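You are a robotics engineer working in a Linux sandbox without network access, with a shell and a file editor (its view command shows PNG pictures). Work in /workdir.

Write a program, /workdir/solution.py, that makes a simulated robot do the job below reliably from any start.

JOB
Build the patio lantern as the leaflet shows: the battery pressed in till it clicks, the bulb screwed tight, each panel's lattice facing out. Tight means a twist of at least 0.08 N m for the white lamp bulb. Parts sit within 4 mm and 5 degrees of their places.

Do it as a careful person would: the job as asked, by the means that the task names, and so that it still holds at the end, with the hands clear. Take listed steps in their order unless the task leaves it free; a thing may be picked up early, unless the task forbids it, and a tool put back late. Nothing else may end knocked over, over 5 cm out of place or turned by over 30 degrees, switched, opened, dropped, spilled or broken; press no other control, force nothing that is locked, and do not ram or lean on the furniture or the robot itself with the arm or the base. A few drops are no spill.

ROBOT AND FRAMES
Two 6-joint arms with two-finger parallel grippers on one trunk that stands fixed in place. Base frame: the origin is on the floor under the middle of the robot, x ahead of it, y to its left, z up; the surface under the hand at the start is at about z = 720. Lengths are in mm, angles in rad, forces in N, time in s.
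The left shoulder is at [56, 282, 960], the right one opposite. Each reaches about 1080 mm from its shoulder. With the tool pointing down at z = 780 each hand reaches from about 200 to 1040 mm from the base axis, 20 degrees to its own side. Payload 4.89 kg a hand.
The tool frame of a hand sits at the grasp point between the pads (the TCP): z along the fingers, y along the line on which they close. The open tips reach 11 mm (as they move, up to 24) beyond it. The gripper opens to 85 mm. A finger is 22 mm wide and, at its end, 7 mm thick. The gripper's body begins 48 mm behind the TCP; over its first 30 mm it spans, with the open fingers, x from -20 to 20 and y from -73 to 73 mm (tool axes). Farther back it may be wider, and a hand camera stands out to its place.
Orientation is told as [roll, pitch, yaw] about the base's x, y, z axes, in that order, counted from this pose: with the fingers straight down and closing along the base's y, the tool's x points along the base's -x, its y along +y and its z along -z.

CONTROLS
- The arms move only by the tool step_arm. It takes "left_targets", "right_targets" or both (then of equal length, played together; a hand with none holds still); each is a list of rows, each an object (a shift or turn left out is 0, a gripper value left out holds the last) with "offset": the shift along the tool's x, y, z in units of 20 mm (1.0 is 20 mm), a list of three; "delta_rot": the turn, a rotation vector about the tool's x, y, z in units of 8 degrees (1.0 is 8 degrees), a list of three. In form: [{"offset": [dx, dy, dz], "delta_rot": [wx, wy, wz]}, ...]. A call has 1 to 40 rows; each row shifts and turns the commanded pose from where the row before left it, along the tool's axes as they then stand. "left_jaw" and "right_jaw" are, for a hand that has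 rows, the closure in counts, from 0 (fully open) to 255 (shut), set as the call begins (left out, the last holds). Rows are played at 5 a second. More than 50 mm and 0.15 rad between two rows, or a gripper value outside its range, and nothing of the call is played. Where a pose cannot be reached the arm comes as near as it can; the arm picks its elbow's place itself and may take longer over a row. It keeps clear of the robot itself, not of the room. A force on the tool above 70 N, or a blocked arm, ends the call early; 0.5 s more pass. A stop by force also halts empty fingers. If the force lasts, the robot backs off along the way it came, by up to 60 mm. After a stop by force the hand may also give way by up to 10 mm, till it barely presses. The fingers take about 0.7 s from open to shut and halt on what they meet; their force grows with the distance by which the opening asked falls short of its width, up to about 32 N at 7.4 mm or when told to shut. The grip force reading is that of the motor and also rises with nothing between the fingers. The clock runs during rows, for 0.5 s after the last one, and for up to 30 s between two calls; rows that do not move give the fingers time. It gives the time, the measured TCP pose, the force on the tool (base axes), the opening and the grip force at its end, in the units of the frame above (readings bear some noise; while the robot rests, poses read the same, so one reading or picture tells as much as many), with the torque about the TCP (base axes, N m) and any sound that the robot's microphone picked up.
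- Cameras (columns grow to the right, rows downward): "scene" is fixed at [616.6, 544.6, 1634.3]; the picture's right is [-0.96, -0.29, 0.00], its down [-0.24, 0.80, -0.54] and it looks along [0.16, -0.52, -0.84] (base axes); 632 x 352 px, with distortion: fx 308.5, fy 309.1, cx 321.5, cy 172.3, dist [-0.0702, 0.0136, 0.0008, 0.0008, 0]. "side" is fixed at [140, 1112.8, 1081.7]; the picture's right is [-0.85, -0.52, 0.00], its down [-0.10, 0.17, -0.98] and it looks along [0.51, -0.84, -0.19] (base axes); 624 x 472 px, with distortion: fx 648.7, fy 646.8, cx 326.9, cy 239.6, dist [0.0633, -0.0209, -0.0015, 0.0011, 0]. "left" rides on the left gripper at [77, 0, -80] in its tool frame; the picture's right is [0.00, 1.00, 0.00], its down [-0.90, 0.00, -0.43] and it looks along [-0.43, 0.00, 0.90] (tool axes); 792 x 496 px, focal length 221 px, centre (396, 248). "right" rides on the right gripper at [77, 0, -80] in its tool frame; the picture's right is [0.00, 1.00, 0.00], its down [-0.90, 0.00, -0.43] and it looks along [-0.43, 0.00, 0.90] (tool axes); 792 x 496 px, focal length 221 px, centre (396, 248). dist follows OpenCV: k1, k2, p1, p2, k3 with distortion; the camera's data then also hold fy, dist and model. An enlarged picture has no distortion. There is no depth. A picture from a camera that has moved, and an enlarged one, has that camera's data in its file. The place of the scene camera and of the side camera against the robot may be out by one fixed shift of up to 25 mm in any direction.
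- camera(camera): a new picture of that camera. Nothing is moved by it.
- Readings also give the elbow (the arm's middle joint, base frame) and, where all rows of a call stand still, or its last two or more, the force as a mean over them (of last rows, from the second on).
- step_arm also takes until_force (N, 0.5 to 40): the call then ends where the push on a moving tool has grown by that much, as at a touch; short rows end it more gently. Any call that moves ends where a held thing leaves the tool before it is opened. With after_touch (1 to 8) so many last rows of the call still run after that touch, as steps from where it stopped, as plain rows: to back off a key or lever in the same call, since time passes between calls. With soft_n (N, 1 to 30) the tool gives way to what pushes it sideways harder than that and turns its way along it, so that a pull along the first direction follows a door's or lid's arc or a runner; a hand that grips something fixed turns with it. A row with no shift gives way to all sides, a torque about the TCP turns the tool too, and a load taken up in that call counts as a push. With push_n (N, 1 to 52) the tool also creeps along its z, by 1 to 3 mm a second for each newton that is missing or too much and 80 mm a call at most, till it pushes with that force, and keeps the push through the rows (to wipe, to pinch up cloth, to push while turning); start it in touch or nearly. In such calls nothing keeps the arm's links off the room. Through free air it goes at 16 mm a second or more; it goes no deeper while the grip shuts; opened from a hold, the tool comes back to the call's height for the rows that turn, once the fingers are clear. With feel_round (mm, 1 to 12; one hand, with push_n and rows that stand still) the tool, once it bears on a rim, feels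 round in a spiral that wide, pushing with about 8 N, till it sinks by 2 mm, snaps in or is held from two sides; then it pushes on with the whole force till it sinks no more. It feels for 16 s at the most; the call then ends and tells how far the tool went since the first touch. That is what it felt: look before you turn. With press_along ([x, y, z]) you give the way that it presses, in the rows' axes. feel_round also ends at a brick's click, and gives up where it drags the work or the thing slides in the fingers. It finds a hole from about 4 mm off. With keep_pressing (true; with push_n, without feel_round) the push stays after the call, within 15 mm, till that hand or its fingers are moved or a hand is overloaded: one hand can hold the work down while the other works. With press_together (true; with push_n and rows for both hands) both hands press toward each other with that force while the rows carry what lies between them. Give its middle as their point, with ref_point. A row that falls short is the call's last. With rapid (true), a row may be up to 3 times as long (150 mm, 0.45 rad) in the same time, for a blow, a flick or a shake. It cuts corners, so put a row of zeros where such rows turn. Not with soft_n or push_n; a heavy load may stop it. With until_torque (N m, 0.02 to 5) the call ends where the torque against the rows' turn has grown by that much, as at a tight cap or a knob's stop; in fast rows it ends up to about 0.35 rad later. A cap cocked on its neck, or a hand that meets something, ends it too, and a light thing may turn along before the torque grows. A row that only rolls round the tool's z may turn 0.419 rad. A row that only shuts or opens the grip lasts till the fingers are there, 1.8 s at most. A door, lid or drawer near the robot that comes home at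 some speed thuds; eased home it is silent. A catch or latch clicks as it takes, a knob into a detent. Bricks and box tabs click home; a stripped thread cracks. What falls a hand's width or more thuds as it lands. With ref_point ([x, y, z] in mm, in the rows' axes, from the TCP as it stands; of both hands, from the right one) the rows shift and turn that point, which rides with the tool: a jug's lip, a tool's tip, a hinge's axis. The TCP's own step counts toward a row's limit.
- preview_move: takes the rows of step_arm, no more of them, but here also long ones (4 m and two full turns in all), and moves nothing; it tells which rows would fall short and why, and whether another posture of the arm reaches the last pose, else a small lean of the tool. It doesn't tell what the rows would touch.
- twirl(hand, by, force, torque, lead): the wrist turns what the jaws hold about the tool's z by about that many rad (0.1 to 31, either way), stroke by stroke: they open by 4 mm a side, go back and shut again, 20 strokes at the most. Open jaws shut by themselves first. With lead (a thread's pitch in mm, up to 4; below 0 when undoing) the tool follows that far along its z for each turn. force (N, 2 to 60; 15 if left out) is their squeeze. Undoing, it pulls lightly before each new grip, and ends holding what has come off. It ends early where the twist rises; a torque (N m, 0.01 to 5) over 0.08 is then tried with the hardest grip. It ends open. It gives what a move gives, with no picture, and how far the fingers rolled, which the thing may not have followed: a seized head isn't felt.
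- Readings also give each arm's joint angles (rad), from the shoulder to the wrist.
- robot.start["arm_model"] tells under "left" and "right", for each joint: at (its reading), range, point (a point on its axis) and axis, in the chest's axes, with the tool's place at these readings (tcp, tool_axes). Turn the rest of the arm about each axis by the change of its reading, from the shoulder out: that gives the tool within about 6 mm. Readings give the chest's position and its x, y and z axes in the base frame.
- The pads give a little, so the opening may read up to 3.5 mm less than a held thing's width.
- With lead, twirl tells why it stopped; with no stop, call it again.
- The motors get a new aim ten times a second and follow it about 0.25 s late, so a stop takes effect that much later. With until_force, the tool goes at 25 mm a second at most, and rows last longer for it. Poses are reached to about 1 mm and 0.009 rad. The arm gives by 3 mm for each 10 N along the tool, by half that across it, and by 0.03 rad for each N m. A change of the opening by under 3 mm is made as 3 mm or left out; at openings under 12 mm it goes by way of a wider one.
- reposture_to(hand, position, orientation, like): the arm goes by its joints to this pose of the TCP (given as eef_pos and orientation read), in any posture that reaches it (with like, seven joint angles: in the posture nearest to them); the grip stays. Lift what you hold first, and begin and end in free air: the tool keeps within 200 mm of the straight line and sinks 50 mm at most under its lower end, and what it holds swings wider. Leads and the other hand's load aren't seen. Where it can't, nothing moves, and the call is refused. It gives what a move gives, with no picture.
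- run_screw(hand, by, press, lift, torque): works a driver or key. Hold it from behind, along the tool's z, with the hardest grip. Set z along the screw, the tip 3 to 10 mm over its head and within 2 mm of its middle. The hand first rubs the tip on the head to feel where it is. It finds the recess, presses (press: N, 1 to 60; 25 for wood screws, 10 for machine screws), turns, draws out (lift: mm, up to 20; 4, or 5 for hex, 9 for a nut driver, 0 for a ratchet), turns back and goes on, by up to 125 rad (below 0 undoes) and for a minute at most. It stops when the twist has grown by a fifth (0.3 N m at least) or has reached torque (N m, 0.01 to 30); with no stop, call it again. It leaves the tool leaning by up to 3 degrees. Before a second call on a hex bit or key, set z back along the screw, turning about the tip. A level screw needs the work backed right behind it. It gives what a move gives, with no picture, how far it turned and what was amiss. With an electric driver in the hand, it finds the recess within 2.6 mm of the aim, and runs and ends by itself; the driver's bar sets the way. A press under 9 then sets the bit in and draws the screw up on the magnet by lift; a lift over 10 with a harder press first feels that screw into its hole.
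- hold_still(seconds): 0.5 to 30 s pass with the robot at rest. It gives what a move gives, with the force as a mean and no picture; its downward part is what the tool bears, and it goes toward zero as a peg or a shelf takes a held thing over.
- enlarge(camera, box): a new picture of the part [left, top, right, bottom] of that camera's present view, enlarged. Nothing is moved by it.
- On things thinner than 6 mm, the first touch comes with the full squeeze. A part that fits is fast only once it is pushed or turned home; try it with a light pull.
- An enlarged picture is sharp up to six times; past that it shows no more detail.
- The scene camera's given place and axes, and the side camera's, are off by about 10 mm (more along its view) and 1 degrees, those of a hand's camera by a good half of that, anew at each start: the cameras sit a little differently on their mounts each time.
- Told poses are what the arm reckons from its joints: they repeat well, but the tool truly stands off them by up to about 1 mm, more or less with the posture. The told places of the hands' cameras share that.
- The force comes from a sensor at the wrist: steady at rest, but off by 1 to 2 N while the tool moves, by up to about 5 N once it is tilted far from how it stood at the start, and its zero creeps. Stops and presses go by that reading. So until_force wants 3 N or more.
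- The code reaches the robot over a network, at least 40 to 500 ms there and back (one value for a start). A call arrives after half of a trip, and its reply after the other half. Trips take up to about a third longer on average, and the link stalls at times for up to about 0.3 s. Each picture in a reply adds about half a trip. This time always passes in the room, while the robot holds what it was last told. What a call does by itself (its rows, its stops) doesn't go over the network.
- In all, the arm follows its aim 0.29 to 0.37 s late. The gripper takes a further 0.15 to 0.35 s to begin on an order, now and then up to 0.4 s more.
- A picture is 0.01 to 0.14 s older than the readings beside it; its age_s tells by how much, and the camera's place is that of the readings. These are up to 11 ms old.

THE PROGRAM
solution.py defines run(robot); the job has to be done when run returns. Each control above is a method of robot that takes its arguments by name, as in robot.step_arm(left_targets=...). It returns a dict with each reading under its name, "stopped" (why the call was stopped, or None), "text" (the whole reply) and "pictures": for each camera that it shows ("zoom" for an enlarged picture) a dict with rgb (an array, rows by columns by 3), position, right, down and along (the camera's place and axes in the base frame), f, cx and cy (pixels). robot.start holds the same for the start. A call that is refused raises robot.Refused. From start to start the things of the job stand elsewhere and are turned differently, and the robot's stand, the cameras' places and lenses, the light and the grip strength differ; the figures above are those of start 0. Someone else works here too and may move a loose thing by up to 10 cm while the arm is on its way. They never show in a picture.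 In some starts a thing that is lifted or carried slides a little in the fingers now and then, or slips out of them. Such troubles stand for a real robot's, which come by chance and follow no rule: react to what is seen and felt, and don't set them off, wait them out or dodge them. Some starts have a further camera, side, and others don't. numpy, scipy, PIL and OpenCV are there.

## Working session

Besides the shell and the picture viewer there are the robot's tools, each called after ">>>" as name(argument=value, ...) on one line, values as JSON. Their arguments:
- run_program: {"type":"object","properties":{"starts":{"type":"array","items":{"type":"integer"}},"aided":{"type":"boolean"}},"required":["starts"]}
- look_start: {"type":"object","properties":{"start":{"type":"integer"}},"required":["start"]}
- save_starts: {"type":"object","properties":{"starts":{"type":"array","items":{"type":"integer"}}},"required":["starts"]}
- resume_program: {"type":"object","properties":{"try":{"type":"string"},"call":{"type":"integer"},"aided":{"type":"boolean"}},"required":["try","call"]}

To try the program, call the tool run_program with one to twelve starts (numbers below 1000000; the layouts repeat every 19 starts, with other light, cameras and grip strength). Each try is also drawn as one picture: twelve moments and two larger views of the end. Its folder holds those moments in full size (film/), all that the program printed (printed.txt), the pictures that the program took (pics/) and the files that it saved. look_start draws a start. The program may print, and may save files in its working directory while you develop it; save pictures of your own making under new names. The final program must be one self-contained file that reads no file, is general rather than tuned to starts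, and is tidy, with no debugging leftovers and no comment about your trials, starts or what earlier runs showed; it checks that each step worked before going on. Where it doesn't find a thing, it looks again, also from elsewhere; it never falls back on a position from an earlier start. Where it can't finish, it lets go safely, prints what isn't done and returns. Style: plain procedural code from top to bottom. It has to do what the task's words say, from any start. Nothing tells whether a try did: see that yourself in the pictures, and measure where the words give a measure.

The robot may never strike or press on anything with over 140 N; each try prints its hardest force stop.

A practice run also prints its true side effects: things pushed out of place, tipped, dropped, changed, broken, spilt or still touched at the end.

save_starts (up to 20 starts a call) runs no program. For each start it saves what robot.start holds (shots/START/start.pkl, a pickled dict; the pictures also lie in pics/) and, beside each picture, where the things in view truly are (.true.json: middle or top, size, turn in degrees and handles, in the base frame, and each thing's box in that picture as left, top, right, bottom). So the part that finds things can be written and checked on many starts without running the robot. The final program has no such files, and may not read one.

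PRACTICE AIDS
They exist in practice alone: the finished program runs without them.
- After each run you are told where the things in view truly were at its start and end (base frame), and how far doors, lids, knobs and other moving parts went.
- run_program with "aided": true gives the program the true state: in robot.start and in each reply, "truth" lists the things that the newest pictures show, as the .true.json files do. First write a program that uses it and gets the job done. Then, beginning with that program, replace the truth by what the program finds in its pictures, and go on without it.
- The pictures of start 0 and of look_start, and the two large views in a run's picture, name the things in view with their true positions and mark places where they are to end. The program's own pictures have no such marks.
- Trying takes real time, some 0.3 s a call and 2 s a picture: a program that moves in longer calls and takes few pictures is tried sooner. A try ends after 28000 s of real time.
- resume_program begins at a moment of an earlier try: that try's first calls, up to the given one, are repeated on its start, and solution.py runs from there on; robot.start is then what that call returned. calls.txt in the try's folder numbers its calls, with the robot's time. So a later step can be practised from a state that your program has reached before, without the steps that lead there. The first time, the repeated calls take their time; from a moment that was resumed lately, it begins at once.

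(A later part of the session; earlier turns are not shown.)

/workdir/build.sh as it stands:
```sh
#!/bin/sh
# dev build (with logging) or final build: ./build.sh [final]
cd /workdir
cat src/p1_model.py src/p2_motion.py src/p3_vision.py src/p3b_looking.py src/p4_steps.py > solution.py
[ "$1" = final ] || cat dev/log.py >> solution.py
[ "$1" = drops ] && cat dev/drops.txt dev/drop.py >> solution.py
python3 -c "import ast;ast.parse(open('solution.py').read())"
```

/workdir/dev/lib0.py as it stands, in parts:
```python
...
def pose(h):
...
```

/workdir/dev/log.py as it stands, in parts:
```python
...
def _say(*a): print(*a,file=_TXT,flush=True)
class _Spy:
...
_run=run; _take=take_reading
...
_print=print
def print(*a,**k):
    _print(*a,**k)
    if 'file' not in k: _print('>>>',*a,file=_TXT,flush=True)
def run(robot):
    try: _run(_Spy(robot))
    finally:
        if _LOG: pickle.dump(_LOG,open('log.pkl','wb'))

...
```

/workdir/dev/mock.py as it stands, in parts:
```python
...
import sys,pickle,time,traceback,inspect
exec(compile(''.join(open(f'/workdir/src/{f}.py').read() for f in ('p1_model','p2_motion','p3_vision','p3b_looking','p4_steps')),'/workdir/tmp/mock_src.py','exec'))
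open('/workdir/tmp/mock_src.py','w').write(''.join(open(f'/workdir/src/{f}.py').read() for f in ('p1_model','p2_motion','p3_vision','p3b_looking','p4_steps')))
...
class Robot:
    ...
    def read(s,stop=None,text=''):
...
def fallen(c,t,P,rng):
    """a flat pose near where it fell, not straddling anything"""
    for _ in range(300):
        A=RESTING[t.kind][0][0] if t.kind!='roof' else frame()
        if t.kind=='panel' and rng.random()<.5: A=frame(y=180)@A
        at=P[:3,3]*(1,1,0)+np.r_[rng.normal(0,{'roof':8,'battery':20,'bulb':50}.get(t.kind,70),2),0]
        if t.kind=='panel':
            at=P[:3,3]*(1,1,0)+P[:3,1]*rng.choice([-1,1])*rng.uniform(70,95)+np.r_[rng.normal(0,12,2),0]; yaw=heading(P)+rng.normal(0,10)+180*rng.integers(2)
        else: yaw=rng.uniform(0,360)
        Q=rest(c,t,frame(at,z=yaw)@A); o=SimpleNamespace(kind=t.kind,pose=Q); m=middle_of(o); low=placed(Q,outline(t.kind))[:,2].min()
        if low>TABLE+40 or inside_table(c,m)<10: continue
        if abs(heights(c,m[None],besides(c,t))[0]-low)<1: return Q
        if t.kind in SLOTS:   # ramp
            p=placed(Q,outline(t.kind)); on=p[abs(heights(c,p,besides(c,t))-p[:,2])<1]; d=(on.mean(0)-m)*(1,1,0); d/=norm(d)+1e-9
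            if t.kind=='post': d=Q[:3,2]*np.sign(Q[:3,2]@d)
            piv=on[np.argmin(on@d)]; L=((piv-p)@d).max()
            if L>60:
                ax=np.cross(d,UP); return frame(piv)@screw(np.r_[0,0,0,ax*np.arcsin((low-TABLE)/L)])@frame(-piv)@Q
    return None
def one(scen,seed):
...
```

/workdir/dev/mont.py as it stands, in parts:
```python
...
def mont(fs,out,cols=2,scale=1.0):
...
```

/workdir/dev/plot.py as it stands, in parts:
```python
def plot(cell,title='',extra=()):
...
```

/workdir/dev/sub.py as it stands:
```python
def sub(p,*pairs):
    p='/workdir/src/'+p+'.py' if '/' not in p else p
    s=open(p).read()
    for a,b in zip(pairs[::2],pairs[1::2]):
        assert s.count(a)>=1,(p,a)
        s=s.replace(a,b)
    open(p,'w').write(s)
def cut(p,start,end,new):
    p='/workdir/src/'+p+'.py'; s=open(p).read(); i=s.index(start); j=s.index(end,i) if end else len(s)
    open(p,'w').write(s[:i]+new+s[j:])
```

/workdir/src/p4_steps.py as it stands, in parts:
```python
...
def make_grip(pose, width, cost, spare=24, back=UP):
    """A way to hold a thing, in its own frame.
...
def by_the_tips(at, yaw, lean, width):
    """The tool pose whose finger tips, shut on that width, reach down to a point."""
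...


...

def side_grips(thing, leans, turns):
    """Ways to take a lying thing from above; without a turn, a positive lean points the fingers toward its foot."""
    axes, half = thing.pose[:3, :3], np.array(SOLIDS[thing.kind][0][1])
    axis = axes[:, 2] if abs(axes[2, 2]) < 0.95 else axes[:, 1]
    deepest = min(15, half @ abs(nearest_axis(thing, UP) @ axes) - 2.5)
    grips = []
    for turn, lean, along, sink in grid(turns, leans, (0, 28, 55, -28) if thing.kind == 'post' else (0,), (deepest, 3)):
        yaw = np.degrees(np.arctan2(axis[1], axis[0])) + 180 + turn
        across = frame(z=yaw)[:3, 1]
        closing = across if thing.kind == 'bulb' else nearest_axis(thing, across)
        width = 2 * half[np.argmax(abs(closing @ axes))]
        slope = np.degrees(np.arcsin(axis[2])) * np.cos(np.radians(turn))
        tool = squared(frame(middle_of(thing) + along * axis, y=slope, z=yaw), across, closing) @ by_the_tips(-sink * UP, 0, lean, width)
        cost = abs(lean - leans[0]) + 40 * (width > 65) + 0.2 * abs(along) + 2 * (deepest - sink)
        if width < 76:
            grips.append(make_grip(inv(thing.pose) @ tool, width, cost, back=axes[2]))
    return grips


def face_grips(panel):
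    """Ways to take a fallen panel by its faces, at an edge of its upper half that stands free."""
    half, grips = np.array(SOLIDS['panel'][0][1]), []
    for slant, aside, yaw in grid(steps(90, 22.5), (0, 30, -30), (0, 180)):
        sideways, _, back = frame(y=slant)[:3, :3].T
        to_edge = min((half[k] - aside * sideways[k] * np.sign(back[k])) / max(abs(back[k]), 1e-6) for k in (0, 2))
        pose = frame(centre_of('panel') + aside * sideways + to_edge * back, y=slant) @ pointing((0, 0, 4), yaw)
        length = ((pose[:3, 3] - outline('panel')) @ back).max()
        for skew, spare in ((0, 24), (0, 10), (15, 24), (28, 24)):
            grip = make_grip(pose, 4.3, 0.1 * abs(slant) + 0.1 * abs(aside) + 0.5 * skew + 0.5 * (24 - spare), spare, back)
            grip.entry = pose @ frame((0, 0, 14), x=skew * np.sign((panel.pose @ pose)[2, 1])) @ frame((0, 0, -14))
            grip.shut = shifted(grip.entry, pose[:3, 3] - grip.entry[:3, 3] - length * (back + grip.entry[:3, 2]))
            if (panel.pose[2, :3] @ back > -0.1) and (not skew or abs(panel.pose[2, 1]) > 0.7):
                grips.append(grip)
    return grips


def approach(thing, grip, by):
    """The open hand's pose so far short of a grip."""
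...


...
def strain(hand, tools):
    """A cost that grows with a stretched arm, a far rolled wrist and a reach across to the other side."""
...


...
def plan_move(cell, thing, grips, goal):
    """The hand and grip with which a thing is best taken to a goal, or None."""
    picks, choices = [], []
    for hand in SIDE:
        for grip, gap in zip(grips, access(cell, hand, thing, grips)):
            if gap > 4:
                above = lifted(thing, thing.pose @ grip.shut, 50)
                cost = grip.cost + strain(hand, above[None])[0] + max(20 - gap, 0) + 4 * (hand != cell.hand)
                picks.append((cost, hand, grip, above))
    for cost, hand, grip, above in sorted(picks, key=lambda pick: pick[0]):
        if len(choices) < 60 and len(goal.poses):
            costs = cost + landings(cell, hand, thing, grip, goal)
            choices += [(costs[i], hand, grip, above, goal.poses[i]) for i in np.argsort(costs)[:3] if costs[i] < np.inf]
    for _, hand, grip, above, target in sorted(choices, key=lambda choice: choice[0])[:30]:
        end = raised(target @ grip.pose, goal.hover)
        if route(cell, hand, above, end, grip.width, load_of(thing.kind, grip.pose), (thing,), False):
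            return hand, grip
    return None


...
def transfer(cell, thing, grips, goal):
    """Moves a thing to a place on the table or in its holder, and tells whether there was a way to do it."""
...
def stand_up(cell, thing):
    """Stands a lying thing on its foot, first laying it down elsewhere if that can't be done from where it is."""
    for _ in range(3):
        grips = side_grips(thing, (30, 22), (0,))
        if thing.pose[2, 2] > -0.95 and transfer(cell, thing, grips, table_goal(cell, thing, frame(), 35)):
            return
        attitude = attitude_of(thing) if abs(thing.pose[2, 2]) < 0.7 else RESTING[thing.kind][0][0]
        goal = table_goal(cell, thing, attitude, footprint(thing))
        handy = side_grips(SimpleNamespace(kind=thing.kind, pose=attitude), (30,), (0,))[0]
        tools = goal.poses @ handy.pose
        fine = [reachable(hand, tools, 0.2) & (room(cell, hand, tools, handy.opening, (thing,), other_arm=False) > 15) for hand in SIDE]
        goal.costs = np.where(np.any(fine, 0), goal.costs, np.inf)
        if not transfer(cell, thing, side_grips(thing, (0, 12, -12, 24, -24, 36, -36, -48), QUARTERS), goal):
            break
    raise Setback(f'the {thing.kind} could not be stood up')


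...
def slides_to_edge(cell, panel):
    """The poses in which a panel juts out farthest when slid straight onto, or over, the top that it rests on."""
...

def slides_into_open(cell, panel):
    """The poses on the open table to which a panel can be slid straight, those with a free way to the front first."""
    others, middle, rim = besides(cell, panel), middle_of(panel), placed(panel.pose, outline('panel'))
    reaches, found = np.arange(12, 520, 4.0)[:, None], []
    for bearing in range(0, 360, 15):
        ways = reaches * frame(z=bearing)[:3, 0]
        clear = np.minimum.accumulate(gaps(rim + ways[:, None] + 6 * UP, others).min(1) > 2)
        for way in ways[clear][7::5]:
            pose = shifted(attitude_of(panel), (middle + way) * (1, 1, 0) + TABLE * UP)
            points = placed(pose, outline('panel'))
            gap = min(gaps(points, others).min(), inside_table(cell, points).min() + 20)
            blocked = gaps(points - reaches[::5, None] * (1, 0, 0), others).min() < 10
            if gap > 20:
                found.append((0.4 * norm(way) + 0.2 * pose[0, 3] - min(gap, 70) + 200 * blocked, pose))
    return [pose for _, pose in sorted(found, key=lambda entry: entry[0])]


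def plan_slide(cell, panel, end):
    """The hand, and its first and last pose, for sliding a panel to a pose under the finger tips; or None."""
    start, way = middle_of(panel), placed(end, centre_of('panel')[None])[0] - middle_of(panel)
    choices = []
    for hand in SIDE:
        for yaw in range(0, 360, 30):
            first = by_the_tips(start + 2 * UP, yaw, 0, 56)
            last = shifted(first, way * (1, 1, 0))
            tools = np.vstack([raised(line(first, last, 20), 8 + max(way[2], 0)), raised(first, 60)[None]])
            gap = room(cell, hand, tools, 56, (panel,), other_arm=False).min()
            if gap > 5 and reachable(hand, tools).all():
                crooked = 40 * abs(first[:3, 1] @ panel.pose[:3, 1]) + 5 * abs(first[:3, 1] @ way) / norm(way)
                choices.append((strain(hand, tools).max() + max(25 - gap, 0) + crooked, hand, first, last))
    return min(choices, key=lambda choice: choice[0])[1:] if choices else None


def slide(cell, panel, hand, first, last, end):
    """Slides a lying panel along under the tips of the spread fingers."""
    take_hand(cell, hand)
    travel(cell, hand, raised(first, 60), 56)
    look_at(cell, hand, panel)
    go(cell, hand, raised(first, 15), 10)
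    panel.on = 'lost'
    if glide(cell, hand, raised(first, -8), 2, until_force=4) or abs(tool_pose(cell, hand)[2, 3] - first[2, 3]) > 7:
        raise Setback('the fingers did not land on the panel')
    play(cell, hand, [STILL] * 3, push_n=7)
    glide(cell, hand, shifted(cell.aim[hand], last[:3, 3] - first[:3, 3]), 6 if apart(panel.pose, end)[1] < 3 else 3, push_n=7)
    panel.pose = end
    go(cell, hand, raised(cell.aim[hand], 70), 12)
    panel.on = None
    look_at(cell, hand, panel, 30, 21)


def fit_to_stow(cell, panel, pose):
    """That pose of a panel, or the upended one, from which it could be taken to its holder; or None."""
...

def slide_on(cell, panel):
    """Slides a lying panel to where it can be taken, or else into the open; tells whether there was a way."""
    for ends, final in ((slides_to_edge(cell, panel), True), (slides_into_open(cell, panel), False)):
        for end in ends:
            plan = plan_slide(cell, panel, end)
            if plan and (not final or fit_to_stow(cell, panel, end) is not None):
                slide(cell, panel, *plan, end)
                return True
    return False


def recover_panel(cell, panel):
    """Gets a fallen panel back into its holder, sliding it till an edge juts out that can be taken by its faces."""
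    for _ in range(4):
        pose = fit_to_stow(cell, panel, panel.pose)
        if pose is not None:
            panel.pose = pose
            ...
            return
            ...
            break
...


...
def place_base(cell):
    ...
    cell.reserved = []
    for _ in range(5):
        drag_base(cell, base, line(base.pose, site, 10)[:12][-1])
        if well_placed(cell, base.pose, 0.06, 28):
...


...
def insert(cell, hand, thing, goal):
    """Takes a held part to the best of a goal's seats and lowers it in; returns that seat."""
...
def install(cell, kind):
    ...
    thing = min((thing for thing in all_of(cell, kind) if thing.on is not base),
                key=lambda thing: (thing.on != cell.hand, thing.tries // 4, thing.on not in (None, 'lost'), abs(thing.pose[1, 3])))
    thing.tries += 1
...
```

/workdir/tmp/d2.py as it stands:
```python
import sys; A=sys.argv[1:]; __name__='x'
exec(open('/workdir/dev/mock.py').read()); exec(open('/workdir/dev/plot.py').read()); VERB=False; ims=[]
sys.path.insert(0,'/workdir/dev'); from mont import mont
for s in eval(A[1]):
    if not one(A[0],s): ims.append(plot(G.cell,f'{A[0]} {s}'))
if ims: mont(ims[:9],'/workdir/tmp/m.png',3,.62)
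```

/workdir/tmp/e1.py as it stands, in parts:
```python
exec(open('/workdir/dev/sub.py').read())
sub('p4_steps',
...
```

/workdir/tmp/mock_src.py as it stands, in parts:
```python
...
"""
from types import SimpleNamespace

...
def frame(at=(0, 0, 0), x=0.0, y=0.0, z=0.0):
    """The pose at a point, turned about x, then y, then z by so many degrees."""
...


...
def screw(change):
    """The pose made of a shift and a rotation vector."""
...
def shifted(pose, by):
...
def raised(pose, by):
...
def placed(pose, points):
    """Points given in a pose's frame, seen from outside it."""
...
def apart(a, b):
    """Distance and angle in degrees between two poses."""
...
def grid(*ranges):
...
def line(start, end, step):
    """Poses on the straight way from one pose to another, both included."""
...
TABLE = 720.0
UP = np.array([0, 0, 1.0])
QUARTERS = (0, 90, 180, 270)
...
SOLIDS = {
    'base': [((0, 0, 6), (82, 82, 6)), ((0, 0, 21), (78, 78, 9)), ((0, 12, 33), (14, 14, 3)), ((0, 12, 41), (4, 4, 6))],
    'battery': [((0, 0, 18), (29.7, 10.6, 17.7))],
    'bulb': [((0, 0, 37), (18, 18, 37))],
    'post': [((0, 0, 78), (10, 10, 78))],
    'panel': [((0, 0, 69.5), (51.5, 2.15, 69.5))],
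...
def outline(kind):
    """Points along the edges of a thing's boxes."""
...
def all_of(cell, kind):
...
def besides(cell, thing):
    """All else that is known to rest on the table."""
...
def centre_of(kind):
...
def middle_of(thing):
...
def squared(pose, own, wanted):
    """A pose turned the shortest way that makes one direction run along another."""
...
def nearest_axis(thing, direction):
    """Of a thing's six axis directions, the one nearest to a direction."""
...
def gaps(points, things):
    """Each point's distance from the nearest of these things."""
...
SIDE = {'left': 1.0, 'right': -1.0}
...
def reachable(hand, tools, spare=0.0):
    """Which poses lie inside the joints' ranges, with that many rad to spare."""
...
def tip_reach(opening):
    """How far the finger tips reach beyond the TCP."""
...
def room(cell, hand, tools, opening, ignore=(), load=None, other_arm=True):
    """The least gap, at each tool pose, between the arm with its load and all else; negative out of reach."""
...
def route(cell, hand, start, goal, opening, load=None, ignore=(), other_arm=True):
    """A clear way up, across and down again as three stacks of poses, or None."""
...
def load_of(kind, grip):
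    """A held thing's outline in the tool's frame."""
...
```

View /workdir/tmp/m.png

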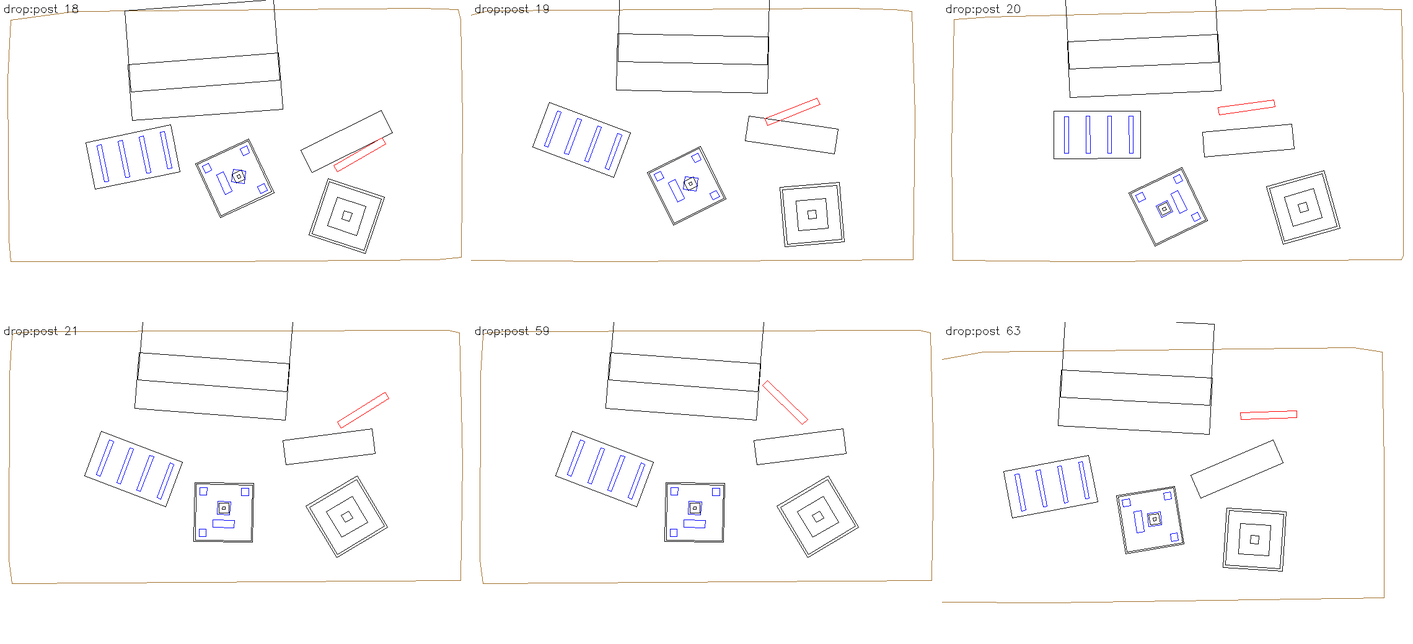

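```bash
cd /workdir && export OMP_NUM_THREADS=1 OPENBLAS_NUM_THREADS=1; python3 - <<'EOF'
exec(open('/workdir/dev/sub.py').read())
cut('p4_steps','def side_grips(','def face_grips(','''def side_grips(thing, leans, turns):
    """Ways to take a lying thing from above; without a turn, a positive lean points the fingers toward its foot."""
    axes, half = thing.pose[:3, :3], np.array(SOLIDS[thing.kind][0][1])
    axis = axes[:, 2] if abs(axes[2, 2]) < 0.95 else axes[:, 1]
    deepest = min(15, half @ abs(nearest_axis(thing, UP) @ axes) - 2.5)
    places = (0, 28, -28, 55, -55, 70, -70) if thing.kind == 'post' else (0,)
    grips = []
    for turn, lean, along, sink in grid(turns, leans, places, (deepest, 3)):
        yaw = np.degrees(np.arctan2(axis[1], axis[0])) + 180 + turn
        across = frame(z=yaw)[:3, 1]
        closing = across if thing.kind == 'bulb' else nearest_axis(thing, across)
        width = 2 * half[np.argmax(abs(closing @ axes))]
        if width < 76:
            slope = np.degrees(np.arcsin(axis[2])) * np.cos(np.radians(turn))
            spot = squared(frame(middle_of(thing) + along * axis, y=slope, z=yaw), across, closing)
            cost = abs(lean - leans[0]) + 40 * (width > 65) + 0.01 * along ** 2 + 2 * (deepest - sink)
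            grips.append(make_grip(inv(thing.pose) @ spot @ by_the_tips(-sink * UP, 0, lean, width), width, cost, back=axes[2]))
    return grips


def askew_grips(cell, thing, grips):
    """These grips come at askew, so that the closing jaws swing a lying thing round where there is room for that."""
    others, rim, askew = besides(cell, thing), placed(thing.pose, outline(thing.kind)) + 3 * UP, []
    for grip in grips:
        tips = (thing.pose @ grip.pose @ frame((0, 0, tip_reach(grip.width))))[:3, 3]
        for swing in (25, -25, 45, -45):
            turn = frame(tips, z=swing) @ frame(-tips)
            if grip.width < 30 and gaps(placed(turn, rim), others).min() > 1:
                askew.append(make_grip(grip.pose, grip.width, grip.cost + 30 + abs(swing), 22 + abs(swing) // 2, grip.back))
                askew[-1].entry = askew[-1].shut = inv(thing.pose) @ turn @ thing.pose @ grip.pose
    return askew


''')
sub('p4_steps',"""        if not transfer(cell, thing, side_grips(thing, (0, 12, -12, 24, -24, 36, -36, -48), QUARTERS), goal):
            break
""","""        grips = side_grips(thing, (0, 12, -12, 24, -24, 36, -36, -48), QUARTERS)
        if not (transfer(cell, thing, grips, goal) or transfer(cell, thing, askew_grips(cell, thing, grips), goal)):
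            break
""")
EOF
python3 tmp/d2.py drop:post '[18,19,20,21,59,63]' 2>&1 | cut -c1-200 > tmp/a.txt; cat tmp/a.txt;  timeout 500 python3 tmp/d2.py drop:panel 'range(45)' 2>&1 | cut -c1-200
```

```text
drop:post 18 L 18 514s cpu 6 picks 8 DROP post#4 at [ 855. -346.  730.] the post slipped out of the fingers. the post could not be stood up. x11 Not fitted: post, panel, panel, panel, panel, roof.
drop:post 21 L 2 617s cpu 8 picks 10 DROP post#2 at [1041. -355.  730.] the post slipped out of the fingers. the post could not be stood up. x15 Not fitted: post, panel, panel, panel, panel, roof.
drop:panel 6 L 6 719s cpu 26 picks 12 DROP panel#2 at [855. 226. 746.] the panel slipped out of the fingers. the panel cannot be got hold of. x15 Not fitted: panel, roof.
drop:panel 14 L 14 777s cpu 10 picks 14 DROP panel#1 at [684. 139. 741.] the panel slipped out of the fingers. the panel cannot be got hold of. x15 Not fitted: panel, roof.
drop:panel 21 L 2 746s cpu 11 picks 14 DROP panel#2 at [839. 168. 738.] the panel slipped out of the fingers. the panel cannot be got hold of. x15 Not fitted: panel, roof.
drop:panel 27 L 8 728s cpu 10 picks 13 DROP panel#1 at [781.  68. 738.] the panel slipped out of the fingers. the panel cannot be got hold of. x15 Not fitted: panel, roof.
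drop:panel 34 L 15 742s cpu 10 picks 13 DROP panel#1 at [765.  32. 738.] the panel slipped out of the fingers. the panel cannot be got hold of. x15 Not fitted: panel, roof.
drop:panel 35 L 16 742s cpu 15 picks 14 DROP panel#1 at [905.  23. 735.] the panel slipped out of the fingers. the panel cannot be got hold of. x2 views 2 the panel cannot be got hold of. x4 views 2 t
drop:panel 37 L 18 700s cpu 9 picks 12 DROP panel#1 at [883. 105. 741.] the panel slipped out of the fingers. the panel cannot be got hold of. x15 Not fitted: panel, roof.
drop:panel 38 L 0 706s cpu 9 picks 13 DROP panel#1 at [845. 172. 739.] the panel slipped out of the fingers. the panel cannot be got hold of. x15 Not fitted: panel, roof.
```

View /workdir/tmp/m.png

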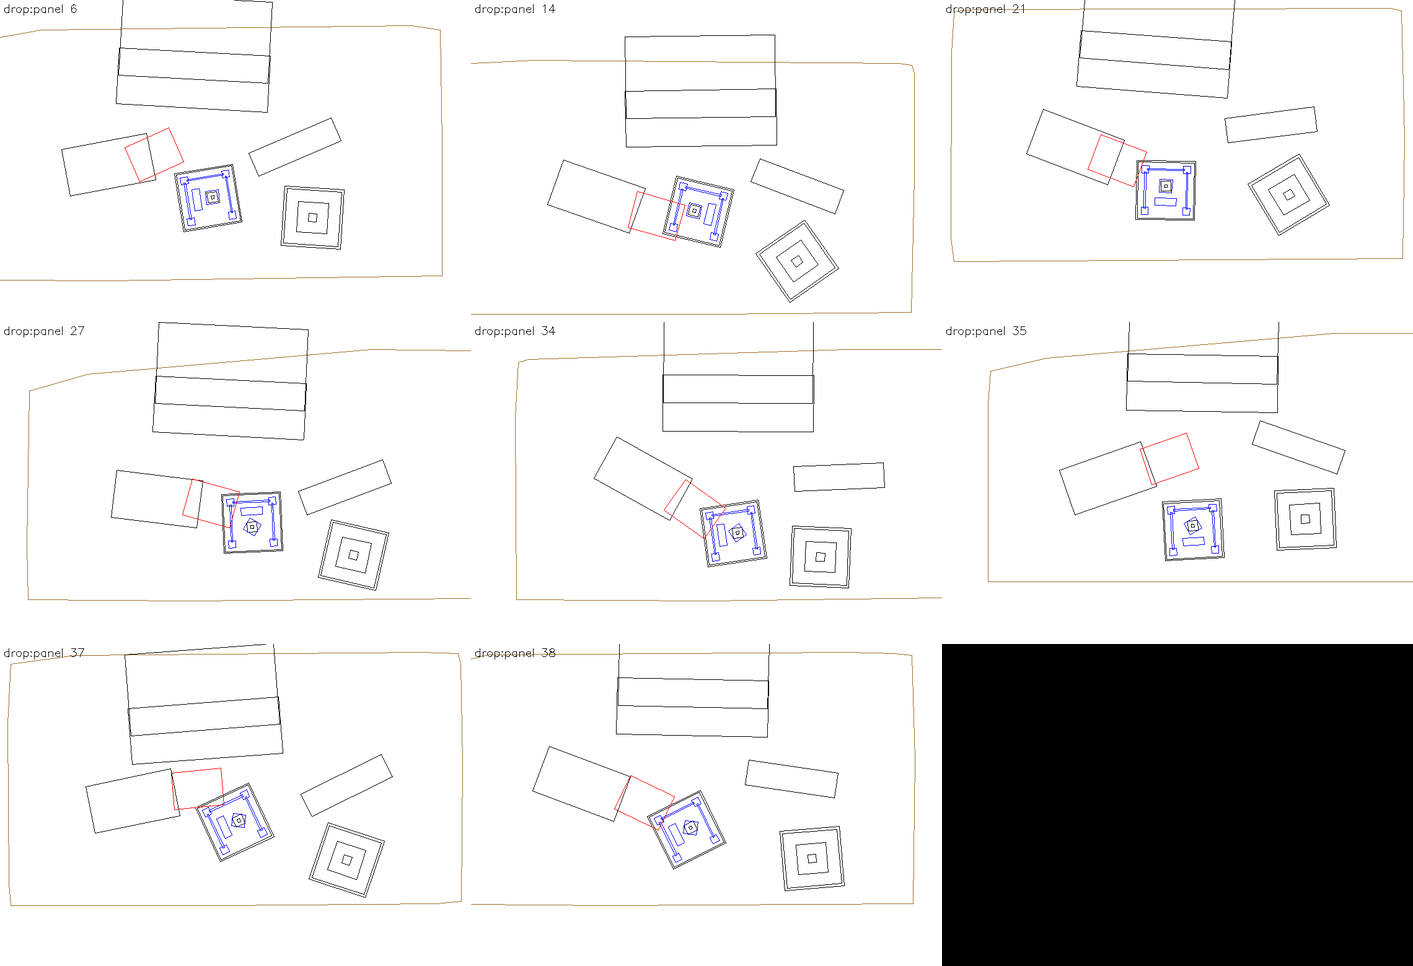

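```bash
cd /workdir && export OMP_NUM_THREADS=1 OPENBLAS_NUM_THREADS=1; cat > tmp/d3.py <<'EOF'
import sys; A=sys.argv[1:]; __name__='x'
exec(open('/workdir/dev/mock.py').read()); VERB=False
for s in eval(A[1]):
    one(A[0],s); c=G.cell; p=[t for t in all_of(c,'panel') if t.on is None][0]
    E=slides_to_edge(c,p); O=slides_into_open(c,p)
    _pr('mid',middle_of(p),'edge',len(E),'open',len(O))
    for e in E[:24]: _pr(' ',middle_of(SimpleNamespace(kind='panel',pose=e)),bool(plan_slide(c,p,e)),fit_to_stow(c,p,e) is not None,end=';')
    _pr('\n open plans',sum(bool(plan_slide(c,p,e)) for e in O[:20]))
EOF
python3 tmp/d3.py drop:panel '[6,35,37]' | cut -c1-700
```

```text
drop:panel 6 L 6 719s cpu 27 picks 12 DROP panel#2 at [855. 226. 746.] the panel slipped out of the fingers. the panel cannot be got hold of. x15 Not fitted: panel, roof.
mid [855. 226. 746.] edge 14 open 0
  [855. 254. 748.] True False;  [848. 253. 748.] True False;  [864. 257. 748.] True False;  [839. 254. 748.] True False;  [830. 251. 748.] True False;  [875. 261. 748.] True False;  [892. 263. 748.] True False;  [892. 263. 748.] True False;  [889. 285. 748.] True False;  [793. 288. 748.] True False;  [881. 323. 748.] True False;  [777. 361. 748.] True False;  [795. 450. 748.] True False;  [855. 462. 748.] True False;
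 open plans 0
drop:panel 35 L 16 742s cpu 15 picks 14 DROP panel#1 at [905.  23. 735.] the panel slipped out of the fingers. the panel cannot be got hold of. x2 views 2 the panel cannot be got hold of. x4 views 2 the panel cannot be got hold of. x3 views 2 the panel cannot be got hold of. x3 views 2 the panel cannot be got hold of. x3 Not fitted: panel, roof.
mid [905.  23. 735.] edge 8 open 19
  [885. 100. 748.] False False;  [865.  92. 748.] False False;  [905. 107. 748.] False False;  [843.  85. 748.] False False;  [838.  91. 748.] False False;  [905. 183. 748.] False False;  [791. 220. 748.] False False;  [833. 293. 748.] False False;
 open plans 0
drop:panel 37 L 18 700s cpu 9 picks 12 DROP panel#1 at [883. 105. 741.] the panel slipped out of the fingers. the panel cannot be got hold of. x15 Not fitted: panel, roof.
mid [883. 105. 741.] edge 0 open 0

 open plans 0
```

```bash
cd /workdir && export OMP_NUM_THREADS=1 OPENBLAS_NUM_THREADS=1; python3 - <<'EOF'
exec(open('/workdir/dev/sub.py').read())
sub('/workdir/dev/mock.py',"ax=np.cross(d,UP); return frame(piv)@screw(np.r_[0,0,0,ax*np.arcsin((low-TABLE)/L)])@frame(-piv)@Q",
"""ax=np.cross(d,UP); Q=frame(piv)@screw(np.r_[0,0,0,ax*np.arcsin((low-TABLE)/L)])@frame(-piv)@Q
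                if gaps(placed(Q,outline(t.kind))+3*UP,besides(c,t)).min()>0: return Q""")
cut('p4_steps','def plan_slide(','def slide(','''def plan_slide(cell, panel, end):
    """The hand, and its first and last pose, for sliding a panel to a pose under the finger tips; or None."""
    start, way = middle_of(panel), placed(end, centre_of('panel')[None])[0] - middle_of(panel)
    choices = []
    for hand in SIDE:
        for yaw, lean in grid(range(0, 360, 30), (0, 14, -14, 28, -28)):
            first = by_the_tips(start + 2 * UP, yaw, lean, 56)
            last = shifted(first, way * (1, 1, 0))
            tools = np.vstack([raised(line(first, last, 20), 8 + max(way[2], 0)), raised(np.array([first, last]), 70)])
            gap = room(cell, hand, tools, 56, (panel,), other_arm=False).min() if reachable(hand, tools).all() else 0
            if gap > 5:
                crooked = abs(lean) + 40 * abs(first[:3, 1] @ panel.pose[:3, 1]) + 5 * abs(first[:3, 1] @ way) / norm(way)
                choices.append((strain(hand, tools).max() + max(25 - gap, 0) + crooked, hand, first, last))
    return min(choices, key=lambda choice: choice[0])[1:] if choices else None


''')
cut('p4_steps','def slide_on(','def recover_panel(','''def slide_on(cell, panel):
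    """Slides a lying panel to where it can be taken, else into the open, else up onto what it leans on; or fails to."""
    brinks = slides_to_edge(cell, panel)
    ends = chain((end for end in brinks if fit_to_stow(cell, panel, end) is not None), slides_into_open(cell, panel)[:60],
                 (end for end in brinks if apart(panel.pose, end)[1] > 3))
    for end in ends:
        plan = plan_slide(cell, panel, end)
        if plan:
            slide(cell, panel, *plan, end)
            return True
    return False


''')
sub('p1_model',"from types import SimpleNamespace","from itertools import chain\nfrom types import SimpleNamespace")
sub('p4_steps',"    for _ in range(4):\n        pose = fit_to_stow","    for _ in range(5):\n        pose = fit_to_stow")
EOF
(timeout 570 python3 tmp/d2.py drop:panel 'range(60)' > tmp/a.txt 2>&1 & sed -e 's/abs(thing.pose\[1, 3\])))/-abs(thing.pose[1, 3])))/' src/p4_steps.py > tmp/p4_alt.py; sed -e "s#'p3b_looking','p4_steps'#'p3b_looking','../tmp/p4_alt'#g" dev/mock.py > tmp/mock_alt.py; timeout 570 python3 tmp/mock_alt.py drop:panel 'range(60)' > tmp/b.txt 2>&1; wait); cut -c1-150 tmp/a.txt tmp/b.txt
```

```text
drop:panel 9 L 9 2153s cpu 45 picks 15 DROP panel#2 at [921. 209. 748.] the panel slipped out of the fingers. slide x5 the panel cannot be got hold of
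drop:panel 16 L 16 2141s cpu 45 picks 14 DROP panel#3 at [886. 139. 748.] the panel slipped out of the fingers. slide x5 the panel cannot be got hold 
drop:panel 35 L 16 2135s cpu 43 picks 14 DROP panel#1 at [905.  23. 735.] the panel slipped out of the fingers. slide x5 the panel cannot be got hold 
drop:panel 38 L 0 707s cpu 9 picks 13 DROP panel#1 at [849. 160. 740.] the panel slipped out of the fingers. the panel cannot be got hold of. x15 Not 
drop:panel 47 L 9 2161s cpu 38 picks 15 DROP panel#1 at [909. 134. 737.] the panel slipped out of the fingers. slide x5 the panel cannot be got hold o
drop:panel 60 of 60
```

```bash
cd /workdir && export OMP_NUM_THREADS=1 OPENBLAS_NUM_THREADS=1; cp tmp/p4_alt.py src/p4_steps.py; (timeout 575 python3 tmp/d2.py drop:panel 'range(60,135)' > tmp/a.txt 2>&1 & (python3 dev/mock.py none 'range(19)' -v | grep -v "picks [0-9]* The lantern"; timeout 480 python3 dev/mock.py drop:post 'range(76)') > tmp/b.txt 2>&1; wait); cut -c1-170 tmp/a.txt tmp/b.txt
```

```text
drop:panel 73 L 16 1729s cpu 38 picks 14 DROP panel#4 at [882.  47. 739.] the panel slipped out of the fingers. slide x5 the panel cannot be got hold of. slide x5 the pan
drop:panel 130 L 16 795s cpu 12 picks 14 DROP panel#3 at [827. 232. 748.] the panel slipped out of the fingers. slide x2 there is no clear way for the left hand. x2 views
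none 19 of 19
drop:post 73 L 16 570s cpu 7 picks 10 DROP post#4 at [1022. -277.  733.] the post slipped out of the fingers. the post could not be stood up. x11 Not fitted: post, panel,
drop:post 75 of 76
```

```bash
cd /workdir && export OMP_NUM_THREADS=1 OPENBLAS_NUM_THREADS=1; cat > tmp/d4.py <<'EOF'
import sys; A=sys.argv[1:]; __name__='x'
exec(open('/workdir/dev/mock.py').read()); exec(open('/workdir/dev/plot.py').read()); VERB=False; ims=[]
sys.path.insert(0,'/workdir/dev'); from mont import mont
_s2=slide
def slide(cell,panel,hand,first,last,end):
    G.ends.append(placed(end,outline('panel'))); _s2(cell,panel,hand,first,last,end)
_tr=travel
def travel(cell,hand,goal,opening=None):
    try: _tr(cell,hand,goal,opening)
    except Setback as e:
        if len(G.log)<8: _pr(e,[f.function for f in inspect.stack(0)[1:4]],cell.aim[hand][:3,3],goal[:3,3],goal[:3,2]*10,room(cell,hand,np.array([cell.aim[hand],goal]),56))
        raise
for s in eval(A[1]):
    G.ends=[]; one(A[0],s); ims.append(plot(G.cell,f'{A[0]} {s}',G.ends[:8]))
mont(ims,'/workdir/tmp/m.png',2,.7)
EOF
python3 tmp/d4.py drop:panel '[73,130]' | cut -c1-260
```

```text
drop:panel 73 L 16 1729s cpu 38 picks 14 DROP panel#4 at [882.  47. 739.] the panel slipped out of the fingers. slide x5 the panel cannot be got hold of. slide x5 the panel cannot be got hold of. slide x5 the panel cannot be got hold of. slide x5 the panel can
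there is no clear way for the left hand ['reach_for', 'pick_up', 'transfer'] [585. 186. 812.] [501. 270. 729.] [ 4. -8. -5.] [68. 12.]
there is no clear way for the left hand ['reach_for', 'pick_up', 'transfer'] [585. 186. 812.] [501. 270. 729.] [ 4. -8. -5.] [68. 12.]
there is no clear way for the left hand ['reach_for', 'pick_up', 'transfer'] [ 612.  186. 1060.] [501. 270. 729.] [ 4. -8. -5.] [200.  12.]
drop:panel 130 L 16 795s cpu 12 picks 14 DROP panel#3 at [827. 232. 748.] the panel slipped out of the fingers. slide x2 there is no clear way for the left hand. x2 views 2 there is no clear way for the left hand. x4 views 2 there is no clear way for the left 
```

View /workdir/tmp/m.png

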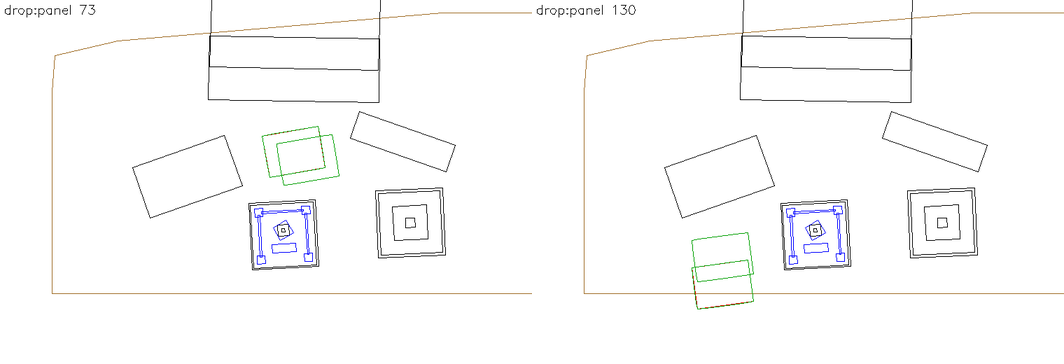

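```bash
cd /workdir && export OMP_NUM_THREADS=1 OPENBLAS_NUM_THREADS=1; python3 - <<'EOF'
exec(open('/workdir/dev/sub.py').read())
sub('p4_steps','''def slides_into_open(cell, panel):
    """The poses on the open table to which a panel can be slid straight, those with a free way to the front first."""''',
'''def slides_into_open(cell, panel):
    """The poses on the open table to which a panel can be slid straight: with a free way on to the front, and without."""''',
"""            if gap > 20:
                found.append((0.4 * norm(way) + 0.2 * pose[0, 3] - min(gap, 70) + 200 * blocked, pose))
    return [pose for _, pose in sorted(found, key=lambda entry: entry[0])]
""","""            if gap > 20:
                found.append((0.4 * norm(way) + 0.2 * pose[0, 3] - min(gap, 70), blocked, pose))
    found.sort(key=lambda entry: entry[0])
    return [[pose for _, blocked, pose in found if blocked == which][:40] for which in (False, True)]
""",
"""    brinks = slides_to_edge(cell, panel)
    ends = chain((end for end in brinks if fit_to_stow(cell, panel, end) is not None), slides_into_open(cell, panel)[:60],
                 (end for end in brinks if apart(panel.pose, end)[1] > 3))
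    for end in ends:
""","""    brinks, (free, hemmed_in) = slides_to_edge(cell, panel), slides_into_open(cell, panel)
    uphill = [end for end in brinks if apart(panel.pose, end)[1] > 3]
    for end in chain((end for end in brinks if fit_to_stow(cell, panel, end) is not None), free, uphill, hemmed_in):
""",
"""        if route(cell, hand, above, end, grip.width, load_of(thing.kind, grip.pose), (thing,), False):
""","""        if (route(cell, hand, cell.aim[hand], approach(thing, grip, 50), grip.opening, other_arm=False)
                and route(cell, hand, above, end, grip.width, load_of(thing.kind, grip.pose), (thing,), other_arm=False)):
""")
EOF
(timeout 300 python3 dev/mock.py drop:panel '[73,130,9,16,35,47]+list(range(140,160))' > tmp/a.txt 2>&1 & (python3 dev/mock.py none 'range(19)' -v | grep -v "picks [0-9]* The lantern"; timeout 200 python3 dev/mock.py drop:battery,bulb,roof 'range(38)') > tmp/b.txt 2>&1; wait); cut -c1-170 tmp/a.txt tmp/b.txt; ./build.sh drops
```

```text
drop:panel 26 of 26
none 19 of 19
drop:battery,bulb,roof 38 of 38
```

```bash
cd /workdir && python3 - <<'EOF'
exec(open('/workdir/dev/sub.py').read())
sub('/workdir/dev/log.py',"    try: _run(_Spy(robot))\n","    try: _run(_Spy(robot))\n    except Exception as e: _say(traceback.format_exc()); _print('CRASH',repr(e)[:100],traceback.extract_tb(e.__traceback__)[-1].name)\n",
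"""def print(*a,**k):
    _print(*a,**k)
""","""def print(*a,**k):
    if not str(a[0]).startswith('Setback'): _print(*a,**k)
""")
EOF
./build.sh drops
```

```text
(no output)
```

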